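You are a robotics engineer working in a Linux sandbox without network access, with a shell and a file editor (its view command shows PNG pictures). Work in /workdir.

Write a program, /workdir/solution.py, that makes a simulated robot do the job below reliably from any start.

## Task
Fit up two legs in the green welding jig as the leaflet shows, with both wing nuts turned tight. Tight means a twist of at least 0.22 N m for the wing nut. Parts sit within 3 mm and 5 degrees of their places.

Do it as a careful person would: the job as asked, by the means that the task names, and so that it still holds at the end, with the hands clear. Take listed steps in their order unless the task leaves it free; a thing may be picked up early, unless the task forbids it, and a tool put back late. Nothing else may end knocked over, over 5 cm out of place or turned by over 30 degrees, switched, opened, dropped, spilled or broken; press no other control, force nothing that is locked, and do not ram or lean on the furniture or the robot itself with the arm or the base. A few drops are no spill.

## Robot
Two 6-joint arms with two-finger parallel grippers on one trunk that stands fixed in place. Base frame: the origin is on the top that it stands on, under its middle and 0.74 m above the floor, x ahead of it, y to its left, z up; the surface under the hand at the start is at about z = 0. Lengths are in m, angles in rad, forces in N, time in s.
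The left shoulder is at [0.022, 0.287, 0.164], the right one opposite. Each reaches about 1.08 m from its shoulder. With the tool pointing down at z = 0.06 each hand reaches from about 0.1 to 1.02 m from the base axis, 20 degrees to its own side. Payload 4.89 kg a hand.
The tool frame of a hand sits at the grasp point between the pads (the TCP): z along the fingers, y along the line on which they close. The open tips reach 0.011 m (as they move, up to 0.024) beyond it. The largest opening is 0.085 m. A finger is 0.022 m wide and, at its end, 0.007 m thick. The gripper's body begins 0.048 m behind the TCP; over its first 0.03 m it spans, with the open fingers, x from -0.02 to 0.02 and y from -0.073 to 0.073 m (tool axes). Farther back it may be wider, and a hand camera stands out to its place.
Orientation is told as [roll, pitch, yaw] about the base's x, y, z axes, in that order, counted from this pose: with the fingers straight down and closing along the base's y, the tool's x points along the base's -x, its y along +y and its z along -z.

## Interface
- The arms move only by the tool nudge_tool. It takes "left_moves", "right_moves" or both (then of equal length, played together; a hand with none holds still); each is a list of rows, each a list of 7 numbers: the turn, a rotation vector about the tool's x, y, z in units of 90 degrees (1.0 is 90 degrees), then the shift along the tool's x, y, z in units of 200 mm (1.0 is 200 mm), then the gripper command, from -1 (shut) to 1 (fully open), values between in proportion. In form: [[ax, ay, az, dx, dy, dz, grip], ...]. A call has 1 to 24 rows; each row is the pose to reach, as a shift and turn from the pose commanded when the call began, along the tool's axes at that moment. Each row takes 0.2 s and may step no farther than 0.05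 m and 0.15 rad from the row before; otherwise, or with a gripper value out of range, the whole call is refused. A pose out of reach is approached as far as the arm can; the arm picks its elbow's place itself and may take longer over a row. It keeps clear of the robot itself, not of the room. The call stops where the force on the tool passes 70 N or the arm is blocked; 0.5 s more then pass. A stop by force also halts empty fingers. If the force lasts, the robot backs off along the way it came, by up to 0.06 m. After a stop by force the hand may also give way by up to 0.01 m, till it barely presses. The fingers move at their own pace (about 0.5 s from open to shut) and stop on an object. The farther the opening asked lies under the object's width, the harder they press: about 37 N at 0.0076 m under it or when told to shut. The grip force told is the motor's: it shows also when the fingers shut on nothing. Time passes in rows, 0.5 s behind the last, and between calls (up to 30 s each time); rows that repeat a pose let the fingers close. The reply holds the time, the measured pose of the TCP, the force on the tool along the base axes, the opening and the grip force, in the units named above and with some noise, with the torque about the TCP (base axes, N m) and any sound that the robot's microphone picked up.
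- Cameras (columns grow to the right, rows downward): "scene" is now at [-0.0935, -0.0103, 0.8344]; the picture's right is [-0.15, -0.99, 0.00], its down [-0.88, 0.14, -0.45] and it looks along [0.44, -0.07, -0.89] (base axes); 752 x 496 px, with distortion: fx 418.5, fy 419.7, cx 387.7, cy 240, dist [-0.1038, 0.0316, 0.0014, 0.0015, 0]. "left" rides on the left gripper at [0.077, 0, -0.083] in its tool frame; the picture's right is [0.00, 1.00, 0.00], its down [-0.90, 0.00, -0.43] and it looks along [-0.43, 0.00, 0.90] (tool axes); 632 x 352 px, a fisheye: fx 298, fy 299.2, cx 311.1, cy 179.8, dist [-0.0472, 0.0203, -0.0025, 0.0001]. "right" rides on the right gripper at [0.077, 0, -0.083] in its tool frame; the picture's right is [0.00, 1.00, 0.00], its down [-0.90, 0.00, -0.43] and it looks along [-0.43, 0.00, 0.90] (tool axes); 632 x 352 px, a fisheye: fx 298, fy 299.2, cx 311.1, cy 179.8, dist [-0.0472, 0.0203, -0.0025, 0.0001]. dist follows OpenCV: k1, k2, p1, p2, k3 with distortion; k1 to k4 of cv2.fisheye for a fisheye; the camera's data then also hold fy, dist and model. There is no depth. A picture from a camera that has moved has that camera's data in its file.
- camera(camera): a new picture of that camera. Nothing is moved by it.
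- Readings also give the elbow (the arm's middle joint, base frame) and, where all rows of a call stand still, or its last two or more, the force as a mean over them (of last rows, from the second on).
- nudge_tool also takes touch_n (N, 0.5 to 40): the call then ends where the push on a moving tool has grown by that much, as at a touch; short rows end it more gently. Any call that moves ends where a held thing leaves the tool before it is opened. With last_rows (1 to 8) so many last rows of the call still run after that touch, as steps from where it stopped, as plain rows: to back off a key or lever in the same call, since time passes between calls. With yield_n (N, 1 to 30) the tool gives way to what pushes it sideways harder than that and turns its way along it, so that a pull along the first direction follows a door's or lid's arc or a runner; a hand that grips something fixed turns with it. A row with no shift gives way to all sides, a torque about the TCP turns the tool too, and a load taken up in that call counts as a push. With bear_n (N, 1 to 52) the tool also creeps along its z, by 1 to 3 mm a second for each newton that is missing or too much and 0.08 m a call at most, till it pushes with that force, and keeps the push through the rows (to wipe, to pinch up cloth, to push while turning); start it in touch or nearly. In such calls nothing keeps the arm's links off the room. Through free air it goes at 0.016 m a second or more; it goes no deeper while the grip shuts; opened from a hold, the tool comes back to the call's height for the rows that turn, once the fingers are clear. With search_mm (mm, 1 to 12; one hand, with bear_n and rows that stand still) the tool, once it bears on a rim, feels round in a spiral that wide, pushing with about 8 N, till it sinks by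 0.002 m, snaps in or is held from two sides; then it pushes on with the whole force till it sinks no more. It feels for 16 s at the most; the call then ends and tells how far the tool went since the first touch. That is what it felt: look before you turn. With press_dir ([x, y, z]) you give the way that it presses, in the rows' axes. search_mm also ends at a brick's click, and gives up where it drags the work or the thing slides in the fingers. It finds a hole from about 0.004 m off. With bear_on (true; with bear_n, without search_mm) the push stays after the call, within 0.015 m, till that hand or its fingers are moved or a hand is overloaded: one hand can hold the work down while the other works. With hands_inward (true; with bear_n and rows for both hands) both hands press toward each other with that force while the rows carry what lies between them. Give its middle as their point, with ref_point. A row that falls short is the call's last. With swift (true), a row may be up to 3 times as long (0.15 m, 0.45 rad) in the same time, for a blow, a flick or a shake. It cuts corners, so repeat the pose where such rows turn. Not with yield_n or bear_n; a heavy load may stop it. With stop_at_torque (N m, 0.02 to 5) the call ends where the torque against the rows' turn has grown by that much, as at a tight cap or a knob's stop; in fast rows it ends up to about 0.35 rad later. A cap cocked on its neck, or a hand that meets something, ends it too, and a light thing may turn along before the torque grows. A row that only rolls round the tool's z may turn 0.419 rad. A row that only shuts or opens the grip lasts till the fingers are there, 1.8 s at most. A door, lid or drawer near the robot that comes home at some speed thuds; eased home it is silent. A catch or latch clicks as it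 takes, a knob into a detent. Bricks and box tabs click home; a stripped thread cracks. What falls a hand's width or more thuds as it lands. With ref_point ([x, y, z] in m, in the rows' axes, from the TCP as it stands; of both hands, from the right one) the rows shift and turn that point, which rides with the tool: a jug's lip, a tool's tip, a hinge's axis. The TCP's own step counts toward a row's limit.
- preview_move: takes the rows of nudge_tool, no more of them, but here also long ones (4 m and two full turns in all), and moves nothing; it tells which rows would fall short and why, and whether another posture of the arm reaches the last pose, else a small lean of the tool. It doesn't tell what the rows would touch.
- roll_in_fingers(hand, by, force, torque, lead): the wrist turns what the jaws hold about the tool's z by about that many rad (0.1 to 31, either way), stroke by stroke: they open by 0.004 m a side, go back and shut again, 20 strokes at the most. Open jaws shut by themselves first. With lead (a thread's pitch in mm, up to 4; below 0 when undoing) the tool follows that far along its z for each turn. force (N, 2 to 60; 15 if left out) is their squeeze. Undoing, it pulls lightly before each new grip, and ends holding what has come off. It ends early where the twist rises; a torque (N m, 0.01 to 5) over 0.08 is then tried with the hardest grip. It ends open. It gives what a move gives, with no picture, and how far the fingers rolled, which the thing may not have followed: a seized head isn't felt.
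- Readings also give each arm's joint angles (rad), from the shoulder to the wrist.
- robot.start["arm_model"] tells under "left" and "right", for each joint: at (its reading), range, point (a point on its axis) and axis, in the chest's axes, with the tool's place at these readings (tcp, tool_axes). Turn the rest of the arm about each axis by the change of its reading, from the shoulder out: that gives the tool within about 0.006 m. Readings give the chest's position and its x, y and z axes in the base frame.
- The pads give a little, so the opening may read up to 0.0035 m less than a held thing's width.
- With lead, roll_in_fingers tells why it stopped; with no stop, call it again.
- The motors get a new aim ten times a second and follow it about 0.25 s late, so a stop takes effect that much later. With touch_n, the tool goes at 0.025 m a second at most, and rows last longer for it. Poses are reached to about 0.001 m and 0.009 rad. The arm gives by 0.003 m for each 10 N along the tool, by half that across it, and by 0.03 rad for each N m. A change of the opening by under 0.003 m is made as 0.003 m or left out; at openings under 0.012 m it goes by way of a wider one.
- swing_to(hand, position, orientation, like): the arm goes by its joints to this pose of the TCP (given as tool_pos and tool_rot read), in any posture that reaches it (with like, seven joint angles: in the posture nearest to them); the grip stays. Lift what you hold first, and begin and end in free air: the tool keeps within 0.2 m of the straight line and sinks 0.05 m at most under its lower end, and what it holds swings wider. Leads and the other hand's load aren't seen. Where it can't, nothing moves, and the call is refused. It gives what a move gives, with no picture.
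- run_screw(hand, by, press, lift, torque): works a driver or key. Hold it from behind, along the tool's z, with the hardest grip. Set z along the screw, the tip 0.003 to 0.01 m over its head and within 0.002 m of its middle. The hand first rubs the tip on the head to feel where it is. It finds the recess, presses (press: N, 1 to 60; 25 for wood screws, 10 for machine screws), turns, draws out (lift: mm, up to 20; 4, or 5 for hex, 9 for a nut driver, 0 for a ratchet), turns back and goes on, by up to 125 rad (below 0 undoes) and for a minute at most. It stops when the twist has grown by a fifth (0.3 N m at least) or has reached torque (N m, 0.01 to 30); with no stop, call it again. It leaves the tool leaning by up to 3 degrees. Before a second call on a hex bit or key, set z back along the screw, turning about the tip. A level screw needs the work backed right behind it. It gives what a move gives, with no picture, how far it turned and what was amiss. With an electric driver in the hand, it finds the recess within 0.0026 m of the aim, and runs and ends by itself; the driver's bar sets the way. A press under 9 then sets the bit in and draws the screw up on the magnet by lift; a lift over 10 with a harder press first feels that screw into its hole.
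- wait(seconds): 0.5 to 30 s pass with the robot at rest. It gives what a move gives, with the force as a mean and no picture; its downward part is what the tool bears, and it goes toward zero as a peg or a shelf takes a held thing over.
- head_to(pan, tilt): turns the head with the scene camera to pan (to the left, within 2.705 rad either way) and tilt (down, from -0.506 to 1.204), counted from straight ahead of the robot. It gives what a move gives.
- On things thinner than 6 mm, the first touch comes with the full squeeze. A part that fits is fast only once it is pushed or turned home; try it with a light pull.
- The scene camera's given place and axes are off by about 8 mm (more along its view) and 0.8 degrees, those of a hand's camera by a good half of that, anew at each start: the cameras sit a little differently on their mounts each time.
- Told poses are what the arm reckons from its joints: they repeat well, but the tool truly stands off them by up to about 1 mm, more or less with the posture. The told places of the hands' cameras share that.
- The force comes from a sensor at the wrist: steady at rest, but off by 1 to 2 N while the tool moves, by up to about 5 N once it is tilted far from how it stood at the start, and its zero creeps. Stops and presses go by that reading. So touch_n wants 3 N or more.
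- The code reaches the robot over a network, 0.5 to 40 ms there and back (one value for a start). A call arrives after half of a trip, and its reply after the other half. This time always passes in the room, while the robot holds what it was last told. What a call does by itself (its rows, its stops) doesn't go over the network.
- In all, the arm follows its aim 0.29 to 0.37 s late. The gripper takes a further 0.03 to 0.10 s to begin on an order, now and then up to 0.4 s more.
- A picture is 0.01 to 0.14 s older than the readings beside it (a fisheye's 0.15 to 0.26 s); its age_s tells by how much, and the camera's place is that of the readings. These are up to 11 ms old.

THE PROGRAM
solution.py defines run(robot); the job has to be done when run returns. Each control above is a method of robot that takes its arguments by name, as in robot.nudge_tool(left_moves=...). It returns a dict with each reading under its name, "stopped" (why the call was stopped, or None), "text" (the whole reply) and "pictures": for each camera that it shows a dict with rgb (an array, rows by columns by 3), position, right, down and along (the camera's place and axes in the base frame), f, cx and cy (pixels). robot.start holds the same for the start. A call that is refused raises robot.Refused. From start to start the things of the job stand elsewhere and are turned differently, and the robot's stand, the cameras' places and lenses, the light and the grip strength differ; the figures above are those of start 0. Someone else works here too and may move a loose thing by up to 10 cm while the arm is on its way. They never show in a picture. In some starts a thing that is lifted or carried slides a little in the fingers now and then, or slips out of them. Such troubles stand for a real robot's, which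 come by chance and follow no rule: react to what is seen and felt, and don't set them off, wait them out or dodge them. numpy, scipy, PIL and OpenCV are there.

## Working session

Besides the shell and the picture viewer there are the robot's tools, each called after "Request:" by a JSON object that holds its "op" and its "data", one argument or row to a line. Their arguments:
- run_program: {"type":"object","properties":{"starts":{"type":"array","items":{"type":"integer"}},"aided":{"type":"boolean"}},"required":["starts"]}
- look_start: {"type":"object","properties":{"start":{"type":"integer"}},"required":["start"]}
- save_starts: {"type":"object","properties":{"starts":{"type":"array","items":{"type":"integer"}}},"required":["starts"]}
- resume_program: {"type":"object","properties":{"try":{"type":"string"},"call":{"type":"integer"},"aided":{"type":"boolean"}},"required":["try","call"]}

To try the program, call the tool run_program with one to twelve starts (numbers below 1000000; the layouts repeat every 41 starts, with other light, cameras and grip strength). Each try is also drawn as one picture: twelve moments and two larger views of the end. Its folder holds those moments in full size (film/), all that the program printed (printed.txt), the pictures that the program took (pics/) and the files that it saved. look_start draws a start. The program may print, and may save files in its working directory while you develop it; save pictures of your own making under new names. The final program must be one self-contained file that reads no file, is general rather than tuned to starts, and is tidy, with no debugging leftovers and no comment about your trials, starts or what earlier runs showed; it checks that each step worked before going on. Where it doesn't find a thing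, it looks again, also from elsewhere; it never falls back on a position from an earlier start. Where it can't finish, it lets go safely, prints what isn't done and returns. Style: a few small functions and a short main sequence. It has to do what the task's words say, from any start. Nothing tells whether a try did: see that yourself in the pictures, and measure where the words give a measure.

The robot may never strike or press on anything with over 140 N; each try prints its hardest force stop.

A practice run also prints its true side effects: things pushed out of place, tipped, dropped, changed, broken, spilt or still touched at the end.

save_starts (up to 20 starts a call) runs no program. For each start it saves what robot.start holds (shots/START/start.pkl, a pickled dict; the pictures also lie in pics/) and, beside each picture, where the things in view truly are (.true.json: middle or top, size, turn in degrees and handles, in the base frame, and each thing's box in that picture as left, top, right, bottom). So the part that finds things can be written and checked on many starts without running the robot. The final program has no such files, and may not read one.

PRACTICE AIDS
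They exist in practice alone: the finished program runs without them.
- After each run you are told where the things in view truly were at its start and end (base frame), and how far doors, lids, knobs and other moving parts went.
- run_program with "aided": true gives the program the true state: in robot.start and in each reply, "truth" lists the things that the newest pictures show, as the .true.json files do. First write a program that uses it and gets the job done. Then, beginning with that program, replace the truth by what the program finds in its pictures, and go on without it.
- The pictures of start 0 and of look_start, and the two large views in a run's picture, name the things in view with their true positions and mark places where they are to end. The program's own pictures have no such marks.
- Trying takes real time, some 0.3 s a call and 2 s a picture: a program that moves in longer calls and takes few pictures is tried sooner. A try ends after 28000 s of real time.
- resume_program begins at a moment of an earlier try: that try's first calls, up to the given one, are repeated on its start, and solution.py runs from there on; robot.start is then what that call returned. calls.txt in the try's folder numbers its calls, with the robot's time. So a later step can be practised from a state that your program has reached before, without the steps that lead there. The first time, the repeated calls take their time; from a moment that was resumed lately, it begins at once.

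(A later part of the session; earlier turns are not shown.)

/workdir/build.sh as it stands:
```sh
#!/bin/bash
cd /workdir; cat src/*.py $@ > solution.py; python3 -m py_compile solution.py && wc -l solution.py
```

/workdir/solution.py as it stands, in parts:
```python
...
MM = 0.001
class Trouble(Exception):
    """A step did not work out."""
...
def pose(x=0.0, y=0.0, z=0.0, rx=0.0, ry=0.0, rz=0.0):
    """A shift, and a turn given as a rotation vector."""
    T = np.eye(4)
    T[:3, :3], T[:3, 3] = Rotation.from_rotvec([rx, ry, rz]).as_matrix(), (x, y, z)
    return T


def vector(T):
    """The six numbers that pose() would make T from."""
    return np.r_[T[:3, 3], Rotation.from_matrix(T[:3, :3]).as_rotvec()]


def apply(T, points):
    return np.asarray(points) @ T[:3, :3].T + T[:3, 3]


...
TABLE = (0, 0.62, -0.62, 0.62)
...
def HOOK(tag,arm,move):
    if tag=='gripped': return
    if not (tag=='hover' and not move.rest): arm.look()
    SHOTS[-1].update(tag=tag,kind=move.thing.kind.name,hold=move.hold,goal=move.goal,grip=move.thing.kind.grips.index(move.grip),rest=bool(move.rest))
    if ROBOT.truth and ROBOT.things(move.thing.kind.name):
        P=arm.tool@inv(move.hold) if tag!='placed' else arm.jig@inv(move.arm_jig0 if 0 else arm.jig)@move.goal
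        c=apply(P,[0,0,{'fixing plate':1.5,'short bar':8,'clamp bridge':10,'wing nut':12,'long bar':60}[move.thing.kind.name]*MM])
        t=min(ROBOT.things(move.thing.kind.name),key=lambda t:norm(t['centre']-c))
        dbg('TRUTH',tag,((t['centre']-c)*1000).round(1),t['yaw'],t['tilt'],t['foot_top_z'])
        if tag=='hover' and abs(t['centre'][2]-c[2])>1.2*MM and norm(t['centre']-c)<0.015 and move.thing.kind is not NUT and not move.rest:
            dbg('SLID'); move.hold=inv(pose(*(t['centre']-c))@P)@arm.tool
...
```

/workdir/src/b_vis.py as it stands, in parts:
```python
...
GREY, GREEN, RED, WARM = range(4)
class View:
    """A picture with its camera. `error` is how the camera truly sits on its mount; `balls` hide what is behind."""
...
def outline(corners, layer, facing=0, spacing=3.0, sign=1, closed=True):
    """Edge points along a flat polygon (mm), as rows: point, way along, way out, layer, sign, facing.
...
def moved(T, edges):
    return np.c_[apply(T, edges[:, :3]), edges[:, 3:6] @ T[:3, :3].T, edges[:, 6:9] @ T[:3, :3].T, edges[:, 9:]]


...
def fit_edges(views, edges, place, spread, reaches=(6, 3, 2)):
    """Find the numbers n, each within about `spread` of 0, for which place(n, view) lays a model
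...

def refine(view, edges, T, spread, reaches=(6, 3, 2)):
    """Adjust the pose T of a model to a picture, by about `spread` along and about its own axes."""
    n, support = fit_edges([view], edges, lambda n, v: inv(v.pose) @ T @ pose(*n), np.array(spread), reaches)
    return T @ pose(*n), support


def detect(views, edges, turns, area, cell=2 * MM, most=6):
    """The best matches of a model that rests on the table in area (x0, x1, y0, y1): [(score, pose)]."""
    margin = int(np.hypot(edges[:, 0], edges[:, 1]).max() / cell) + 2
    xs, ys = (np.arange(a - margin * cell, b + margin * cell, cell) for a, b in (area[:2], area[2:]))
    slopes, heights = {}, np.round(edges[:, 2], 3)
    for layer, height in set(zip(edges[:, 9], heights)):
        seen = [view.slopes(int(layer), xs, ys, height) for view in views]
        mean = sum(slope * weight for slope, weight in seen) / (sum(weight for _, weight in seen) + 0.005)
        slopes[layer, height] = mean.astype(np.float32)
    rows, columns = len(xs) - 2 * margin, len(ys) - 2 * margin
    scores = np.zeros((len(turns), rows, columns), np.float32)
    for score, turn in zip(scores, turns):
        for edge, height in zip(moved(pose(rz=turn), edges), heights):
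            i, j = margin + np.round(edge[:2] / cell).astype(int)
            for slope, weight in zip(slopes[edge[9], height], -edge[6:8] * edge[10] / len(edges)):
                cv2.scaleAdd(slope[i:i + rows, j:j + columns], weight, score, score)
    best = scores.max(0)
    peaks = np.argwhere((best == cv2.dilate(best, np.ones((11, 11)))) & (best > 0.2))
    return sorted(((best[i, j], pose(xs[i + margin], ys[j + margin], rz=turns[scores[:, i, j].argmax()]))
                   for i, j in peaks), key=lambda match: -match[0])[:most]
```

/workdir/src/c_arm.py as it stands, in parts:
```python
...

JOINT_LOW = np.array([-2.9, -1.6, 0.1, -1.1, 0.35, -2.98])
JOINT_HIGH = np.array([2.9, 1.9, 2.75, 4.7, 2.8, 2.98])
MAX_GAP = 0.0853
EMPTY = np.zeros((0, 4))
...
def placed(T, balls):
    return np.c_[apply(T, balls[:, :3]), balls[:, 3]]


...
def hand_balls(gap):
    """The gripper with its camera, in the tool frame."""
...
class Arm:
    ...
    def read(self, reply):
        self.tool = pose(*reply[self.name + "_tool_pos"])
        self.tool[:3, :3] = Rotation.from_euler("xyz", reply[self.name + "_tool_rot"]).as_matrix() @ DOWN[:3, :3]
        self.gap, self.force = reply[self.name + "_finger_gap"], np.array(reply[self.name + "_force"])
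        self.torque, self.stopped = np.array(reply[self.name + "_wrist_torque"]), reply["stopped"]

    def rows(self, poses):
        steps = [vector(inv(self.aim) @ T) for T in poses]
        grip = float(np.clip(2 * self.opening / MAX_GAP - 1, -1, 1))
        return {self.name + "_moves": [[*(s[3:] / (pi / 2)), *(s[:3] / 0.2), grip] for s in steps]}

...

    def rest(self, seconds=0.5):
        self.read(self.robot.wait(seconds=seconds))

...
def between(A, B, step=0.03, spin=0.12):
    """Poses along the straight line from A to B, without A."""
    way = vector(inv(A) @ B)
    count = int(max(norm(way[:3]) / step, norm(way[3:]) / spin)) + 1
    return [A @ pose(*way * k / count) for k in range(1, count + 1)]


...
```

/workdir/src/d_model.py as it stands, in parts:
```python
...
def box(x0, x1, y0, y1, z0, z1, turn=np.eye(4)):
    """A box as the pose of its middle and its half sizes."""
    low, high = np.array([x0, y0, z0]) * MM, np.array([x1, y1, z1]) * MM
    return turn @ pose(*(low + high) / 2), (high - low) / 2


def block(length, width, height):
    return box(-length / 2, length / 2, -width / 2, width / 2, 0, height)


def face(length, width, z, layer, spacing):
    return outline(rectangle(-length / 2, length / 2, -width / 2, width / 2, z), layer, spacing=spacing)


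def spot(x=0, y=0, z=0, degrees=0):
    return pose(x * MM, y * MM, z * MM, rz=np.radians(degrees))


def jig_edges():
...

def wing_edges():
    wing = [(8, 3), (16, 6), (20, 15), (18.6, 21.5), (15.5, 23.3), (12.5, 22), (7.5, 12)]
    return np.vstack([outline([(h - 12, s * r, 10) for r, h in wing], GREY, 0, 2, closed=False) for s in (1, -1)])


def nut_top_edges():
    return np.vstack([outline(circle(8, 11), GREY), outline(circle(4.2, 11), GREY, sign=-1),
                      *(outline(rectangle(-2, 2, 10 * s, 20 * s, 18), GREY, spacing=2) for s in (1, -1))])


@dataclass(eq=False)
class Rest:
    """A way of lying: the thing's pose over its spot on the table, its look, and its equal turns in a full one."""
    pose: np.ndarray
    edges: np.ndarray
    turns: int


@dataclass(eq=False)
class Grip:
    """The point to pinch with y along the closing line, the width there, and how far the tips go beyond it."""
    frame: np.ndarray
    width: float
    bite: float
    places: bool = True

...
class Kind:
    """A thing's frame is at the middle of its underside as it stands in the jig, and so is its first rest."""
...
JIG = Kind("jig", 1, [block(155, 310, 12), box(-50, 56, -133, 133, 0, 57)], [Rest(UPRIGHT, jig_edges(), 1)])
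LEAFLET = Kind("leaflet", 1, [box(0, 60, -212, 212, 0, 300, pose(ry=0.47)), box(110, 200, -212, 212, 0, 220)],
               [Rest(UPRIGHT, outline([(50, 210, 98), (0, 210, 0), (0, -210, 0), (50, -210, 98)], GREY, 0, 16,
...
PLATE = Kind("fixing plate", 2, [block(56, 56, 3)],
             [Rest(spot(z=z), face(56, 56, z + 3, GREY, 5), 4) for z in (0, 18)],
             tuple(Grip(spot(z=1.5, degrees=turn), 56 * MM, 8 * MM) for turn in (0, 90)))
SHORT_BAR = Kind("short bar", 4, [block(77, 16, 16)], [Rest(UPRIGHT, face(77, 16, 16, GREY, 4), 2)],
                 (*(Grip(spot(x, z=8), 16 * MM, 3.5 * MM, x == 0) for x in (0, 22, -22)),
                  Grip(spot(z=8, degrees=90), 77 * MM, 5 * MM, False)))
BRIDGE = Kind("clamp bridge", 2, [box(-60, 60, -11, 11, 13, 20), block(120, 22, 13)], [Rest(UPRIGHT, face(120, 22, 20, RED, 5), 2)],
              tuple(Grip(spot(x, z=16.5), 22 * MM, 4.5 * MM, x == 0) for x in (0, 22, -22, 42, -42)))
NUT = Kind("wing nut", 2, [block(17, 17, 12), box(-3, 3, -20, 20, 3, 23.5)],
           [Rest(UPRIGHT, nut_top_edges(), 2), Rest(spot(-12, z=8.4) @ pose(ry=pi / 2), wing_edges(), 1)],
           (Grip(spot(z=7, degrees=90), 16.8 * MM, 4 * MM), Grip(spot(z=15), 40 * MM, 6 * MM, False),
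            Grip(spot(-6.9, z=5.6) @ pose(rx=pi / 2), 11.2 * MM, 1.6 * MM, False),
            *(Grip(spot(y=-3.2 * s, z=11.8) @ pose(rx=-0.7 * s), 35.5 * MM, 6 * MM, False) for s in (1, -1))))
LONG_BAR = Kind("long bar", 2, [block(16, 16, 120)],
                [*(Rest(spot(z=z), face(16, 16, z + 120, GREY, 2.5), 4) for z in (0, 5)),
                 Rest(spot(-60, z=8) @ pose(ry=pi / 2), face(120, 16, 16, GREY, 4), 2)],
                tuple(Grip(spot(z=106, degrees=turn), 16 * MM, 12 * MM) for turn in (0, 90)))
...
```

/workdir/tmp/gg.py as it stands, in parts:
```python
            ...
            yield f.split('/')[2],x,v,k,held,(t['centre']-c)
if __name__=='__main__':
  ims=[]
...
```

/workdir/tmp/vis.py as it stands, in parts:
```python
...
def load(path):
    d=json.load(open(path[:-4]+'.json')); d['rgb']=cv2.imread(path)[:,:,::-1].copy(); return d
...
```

View /workdir/tmp/a.png

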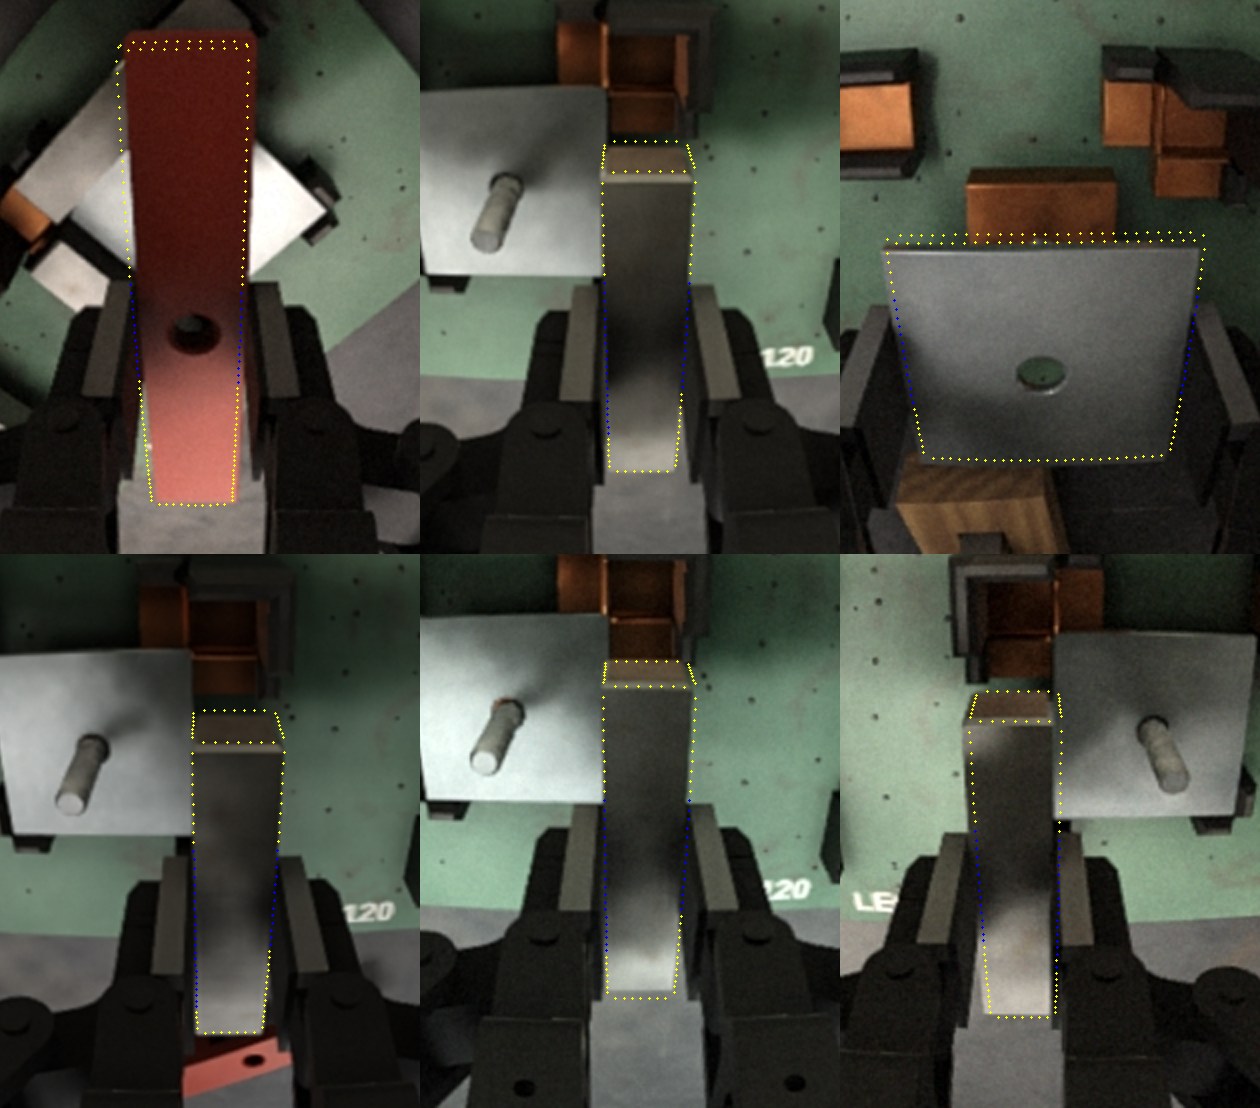

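```bash
cd /workdir && cp -r src tmp/src_v1 && python3 - <<'E'
def sub(p,a,b,n=1):
    s=open(p).read(); assert s.count(a)>=1,(p,a); open(p,'w').write(s.replace(a,b) if n==0 else s.replace(a,b,n))
def cut(p,a,b,new):
    s=open(p).read(); i=s.index(a); j=s.index(b,i) if b else len(s); open(p,'w').write(s[:i]+new+s[j:])

p='src/b_vis.py'
cut(p,'def refine','def detect','''def refine(views, edges, T, spread, reaches=(6, 3, 2)):
    """Adjust the pose T of a model to the pictures, by about `spread` along and about its own axes."""
    n, support = fit_edges(views, edges, lambda n, v: inv(v.pose) @ T @ pose(*n), np.array(spread), reaches)
    return T @ pose(*n), support


''')

p='src/c_arm.py'
sub(p,'''JOINT_LOW = np.array([-2.9, -1.6, 0.1, -1.1, 0.35, -2.98])
JOINT_HIGH = np.array([2.9, 1.9, 2.75, 4.7, 2.8, 2.98])''','''JOINT_LOW = np.array([-2.96, -1.65, 0.05, -1.15, 0.3, -3.06])
JOINT_HIGH = np.array([2.96, 1.95, 2.8, 4.76, 2.85, 3.06])''')
cut(p,'    def rows(self, poses)','    def rest(','''    def nudge(self, steps, **options):
        """Play shifts and turns that count from the present aim."""
        grip = float(np.clip(2 * self.opening / MAX_GAP - 1, -1, 1))
        rows = [[*(step[3:] / (pi / 2)), *(step[:3] / 0.2), grip] for step in np.array(steps, float)]
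        try:
            self.read(self.robot.nudge_tool(**{self.name + "_moves": rows}, **options))
        except self.robot.Refused as refusal:
            raise Trouble(f"a move was refused ({refusal})") from None
        self.aim = self.tool if self.stopped or "bear_n" in options else self.aim @ pose(*steps[-1])

    def follow(self, poses, **options):
        """Go through closely spaced poses; True if the last was reached."""
        while poses:
            steps = [vector(inv(self.aim) @ T) for T in poses[:24]]
            count = next((k for k, step in enumerate(steps) if norm(step[3:]) > 2.6), len(steps))
            self.nudge(steps[:count], **options)
            miss, poses = vector(inv(poses[count - 1]) @ self.tool), poses[count:]
            if self.stopped or norm(miss[:3]) > 4 * MM or norm(miss[3:]) > 0.04:
                self.aim = self.tool
                return False
            self.aim = self.aim @ pose(*miss * (0.3 if norm(miss[:3]) < 1.2 * MM else 0.8))
        return True

    def move(self, goal, step=0.03, spin=0.12, **options):
        return self.follow(between(self.aim, goal, step, spin), **options)

    def stay(self, rows, **options):
        self.nudge(np.zeros((rows, 6)), **options)

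    def grip(self, opening):
        self.opening = opening
        self.stay(2)
        if opening:
            self.aim, self.load = self.tool, EMPTY

''')

p='src/d_model.py'
cut(p,'def wing_edges','def nut_top_edges','''def jig_boxes():
    boxes = [block(155, 310, 12)]
    for s in (1, -1):
        boxes += [box(x0, x1, *sorted((y0 * s, y1 * s)), 0, top) for x0, x1, y0, y1, top in (
            (33, 58, 24, 50, 54), (-52, -25, 25, 55, 32), (28, 58, 107, 135, 32), (-14, 25, 58, 96, 24),
            (-29, -15, 97, 111, 30), (1, 10, 72, 82, 57), (22, 52, 30, 61, 29))]
    return boxes


def wing_edges():
    wing = [(8, 3), (16, 6), (20, 15), (18.6, 21.5), (15.5, 23.3), (12.5, 22), (7.5, 12)]
    return np.vstack([outline([(-1.6, s * r, h) for r, h in wing], GREY, 0, 2, closed=False) for s in (1, -1)])


''')
cut(p,'@dataclass(eq=False)\nclass Rest','@dataclass(eq=False)\nclass Grip','''@dataclass(eq=False)
class Rest:
    """A way of lying: the pose over a spot on the table, the edges that then show, the equal turns
    in a full one, and how unsure a first sighting is along and about the thing's own axes."""
    pose: np.ndarray
    edges: np.ndarray
    turns: int
    play: tuple = (0.002, 0.002, 0.0001, 0.001, 0.001, 0.06)


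''')
cut(p,'@dataclass(eq=False)\nclass Thing','LEAFLET =','''@dataclass(eq=False)
class Thing:
    kind: Kind
    rest: Rest
    pose: np.ndarray
    lost: bool = False

    @property
    def top(self):
        return apply(self.pose, self.rest.edges[:, :3].mean(0))


UPRIGHT, LYING = np.eye(4), pose(ry=pi / 2)
JIG = Kind("jig", 1, jig_boxes(), [Rest(UPRIGHT, jig_edges(), 1)])
''')
sub(p,'''[Rest(spot(z=z), face(56, 56, z + 3, GREY, 5), 4) for z in (0, 18)]''','''[Rest(spot(z=z), face(56, 56, 3, GREY, 5), 4) for z in (0, 18)]''')
sub(p,'''[box(-60, 60, -11, 11, 13, 20), block(120, 22, 13)]''','''[block(120, 22, 20)]''')
sub(p,'''           [Rest(UPRIGHT, nut_top_edges(), 2), Rest(spot(-12, z=8.4) @ pose(ry=pi / 2), wing_edges(), 1)],''',
'''           [Rest(UPRIGHT, nut_top_edges(), 2),
            Rest(spot(-12, z=8.4) @ LYING, wing_edges(), 1, (0.0001, 0.002, 0.002, 0.08, 0.005, 0.1))],''')
sub(p,'''                [*(Rest(spot(z=z), face(16, 16, z + 120, GREY, 2.5), 4) for z in (0, 5)),
                 Rest(spot(-60, z=8) @ pose(ry=pi / 2), face(120, 16, 16, GREY, 4), 2)],''',
'''                [*(Rest(spot(z=z), face(16, 16, 120, GREY, 2.5), 4) for z in (0, 5)),
                 Rest(spot(-60, z=8) @ LYING, moved(spot(z=60) @ inv(LYING), face(120, 16, 8, GREY, 4)), 2,
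                      (0.0001, 0.002, 0.002, 0.03, 0.001, 0.001))],''')
E
cat > tmp/cand.py <<'E'
# score / support of true and false candidates in survey views
import sys,pickle,glob,numpy as np
sys.path.insert(0,'..')
from solution import *
def surveys(f):
    S,cal=pickle.load(open(f,'rb')); V=[]
    for x in S:
        b=hand_balls(x['gap']); V.append((x,View(x['pic'],cal[x['arm']][0],placed(x['tool'],b[b[:,2]>-0.075]))))
    run=[]
    for x,v in V:
        if x['gap']<0.002: run.append((x,v))
        else:
            if len(run)>=12: yield [v for _,v in run],run,cal
            run=[]
    if len(run)>=12: yield [v for _,v in run[-12:]],run[-12:],cal
if __name__=='__main__':
  for f in sorted(glob.glob(f'../runs/{sys.argv[1]}/log.pkl')):
    for views,run,cal in surveys(f):
        truth=[t for x,_ in run for t in x['truth']]; print(f,len(views))
        for kind in (PLATE,LONG_BAR,BRIDGE,SHORT_BAR,NUT):
            T_,F_=[],[]
            for rest in kind.rests:
                for score,T in detect(views,moved(rest.pose,rest.edges),np.arange(0,2*pi/rest.turns,0.1),TABLE):
                    if score<0.5 or (abs(inv(cal['left'][1])@T)[:2,3]<(0.075,0.15)).all(): continue
                    P,sup=refine(views,rest.edges,T@rest.pose,rest.play); top=Thing(kind,rest,P).top
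                    ok=[t for t in truth if t['name']==kind.name and norm(t['centre'][:2]-top[:2])<0.008 and abs(t['foot_top_z'][1]-top[2])<0.012]
                    (T_ if ok else F_).append(f'{kind.rests.index(rest)}:{score*100:.0f}/{sup*100:.0f}')
            print('  ',kind.name[:9],' '.join(T_),' || ',' '.join(F_[:8]))
E
./build.sh dev/base.py; cd tmp; time python3 cand.py '017*'
```

```text
983 solution.py
../runs/017_start10/log.pkl 18
   fixing pl 1:87/100 1:86/95  ||  1:55/30 1:51/36
   long bar 0:82/59 0:67/55 1:85/87 1:71/81  ||  0:55/19 0:53/13 0:52/35 1:57/23 1:53/22 1:52/40 2:62/61 2:59/68
   clamp bri 0:89/89 0:88/98  ||  
   short bar 0:92/98 0:91/100 0:90/98 0:87/94  ||  
   wing nut 1:92/96 1:89/89  ||  1:57/50
../runs/017_start10/log.pkl 12
   fixing pl 1:84/90  ||  0:54/51 1:55/37 1:53/34
   long bar 0:83/46 0:69/45 1:83/86 1:72/83  ||  0:56/18 0:53/23 0:51/12 1:54/18 1:54/22 2:61/60 2:60/68 2:58/64
   clamp bri 0:89/90 0:88/98  ||  
   short bar 0:92/97 0:91/100 0:91/100 0:87/98  ||  
   wing nut 1:92/97 1:89/90  ||  1:58/55 1:55/48
../runs/017_start10/log.pkl 12
   fixing pl   ||  0:53/50 0:52/45 1:55/31 1:52/48
   long bar 0:82/60 0:66/57 1:84/74 1:70/80  ||  0:68/31 0:51/27 1:71/34 1:52/41 1:52/25
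   clamp bri   ||  
   short bar   ||  0:53/27
   wing nut 0:59/55 1:92/98  ||  1:55/48 1:53/53
../runs/017_start10/log.pkl 12
   fixing pl   ||  0:54/51 0:52/47 1:56/35 1:53/44
   long bar 0:82/54 0:69/47 1:85/82 1:74/84  ||  0:65/34 0:61/20 0:52/18 1:67/18 1:61/12 1:53/19 1:50/38
   clamp bri   ||  
   short bar   ||  0:55/26
   wing nut 0:59/64 0:57/59  ||  1:53/58
../runs/017_start11/log.pkl 18
   fixing pl 1:90/88 1:86/88  ||  0:57/25 1:50/33
   long bar 0:84/49 0:78/53 1:88/83 1:84/81  ||  0:66/60 0:64/51 0:53/14 0:52/37 1:65/56 1:65/16 1:53/15 1:53/37
   clamp bri 0:85/96  ||  0:81/84 0:68/60
   short bar 0:92/99 0:91/99 0:91/100 0:83/92  ||  
   wing nut 1:90/97 1:86/87  ||  1:51/49
../runs/017_start11/log.pkl 12
   fixing pl   ||  0:52/41 1:51/34
   long bar 0:84/53 0:78/53 1:88/82 1:84/84  ||  0:64/55 0:64/41 0:62/20 0:58/17 1:65/16 1:65/50 1:64/35 1:60/34
   clamp bri 0:86/92 0:80/83  ||  0:67/65
   short bar 0:91/99 0:87/100 0:83/93  ||  
   wing nut 1:90/100 1:87/97  ||  1:53/50
../runs/017_start11/log.pkl 12
   fixing pl   ||  0:51/42 1:51/36
   long bar 0:84/56 0:78/54 1:88/82 1:85/82  ||  0:65/50 0:64/44 0:52/36 0:50/24 1:65/19 1:64/47 1:52/41 1:51/39
   clamp bri 0:85/97 0:80/87  ||  
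   short bar 0:84/93  ||  
   wing nut 1:90/98 1:87/95  ||  1:52/54
../runs/017_start11/log.pkl 12
   fixing pl   ||  0:52/42 1:51/36
   long bar 0:83/51 0:77/56 1:88/84 1:84/86  ||  0:65/61 0:64/21 0:60/34 0:55/35 1:65/51 1:65/21 1:57/25 1:54/30
   clamp bri 0:86/91 0:80/88  ||  
   short bar 0:86/100  ||  0:54/31
   wing nut 1:90/99 1:87/94  ||  1:60/44
../runs/017_start11/log.pkl 12
   fixing pl   ||  0:51/43 1:51/37
   long bar 0:83/51 0:78/54 1:88/83 1:85/86  ||  0:65/59 0:63/40 0:59/21 0:53/22 1:65/15 1:64/55 1:60/29 1:52/39
   clamp bri 0:85/92 0:80/85  ||  
   short bar 0:86/100  ||  0:53/29
   wing nut 1:90/97 1:87/97  ||  1:53/51
../runs/017_start3/log.pkl 18
   fixing pl 1:87/94 1:82/84  ||  1:52/38 1:50/43
   long bar 0:84/43 0:82/53 1:89/87 1:87/85  ||  1:51/57 2:60/67 2:60/68 2:59/68 2:58/63 2:58/64 2:58/66
   clamp bri 0:88/100 0:86/96  ||  
   short bar 0:92/96 0:91/99 0:91/98 0:90/100  ||  
   wing nut 1:89/89 1:88/89  ||  1:58/46 1:58/35
../runs/017_start8/log.pkl 18
   fixing pl 1:89/91 1:85/89  ||  0:57/24 1:50/34
   long bar 0:83/44 0:82/58 1:89/83 1:89/99  ||  0:60/46 0:58/43 0:56/35 0:50/14 1:61/62 1:58/48 1:56/30 1:51/46
   clamp bri 0:89/82 0:88/100  ||  
   short bar 0:91/100 0:91/99 0:90/94 0:90/98  ||  
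   wing nut 1:90/88 1:88/87  ||  1:58/51 1:53/34
real	1m31.989s
user	1m30.998s
sys	0m2.255s
```

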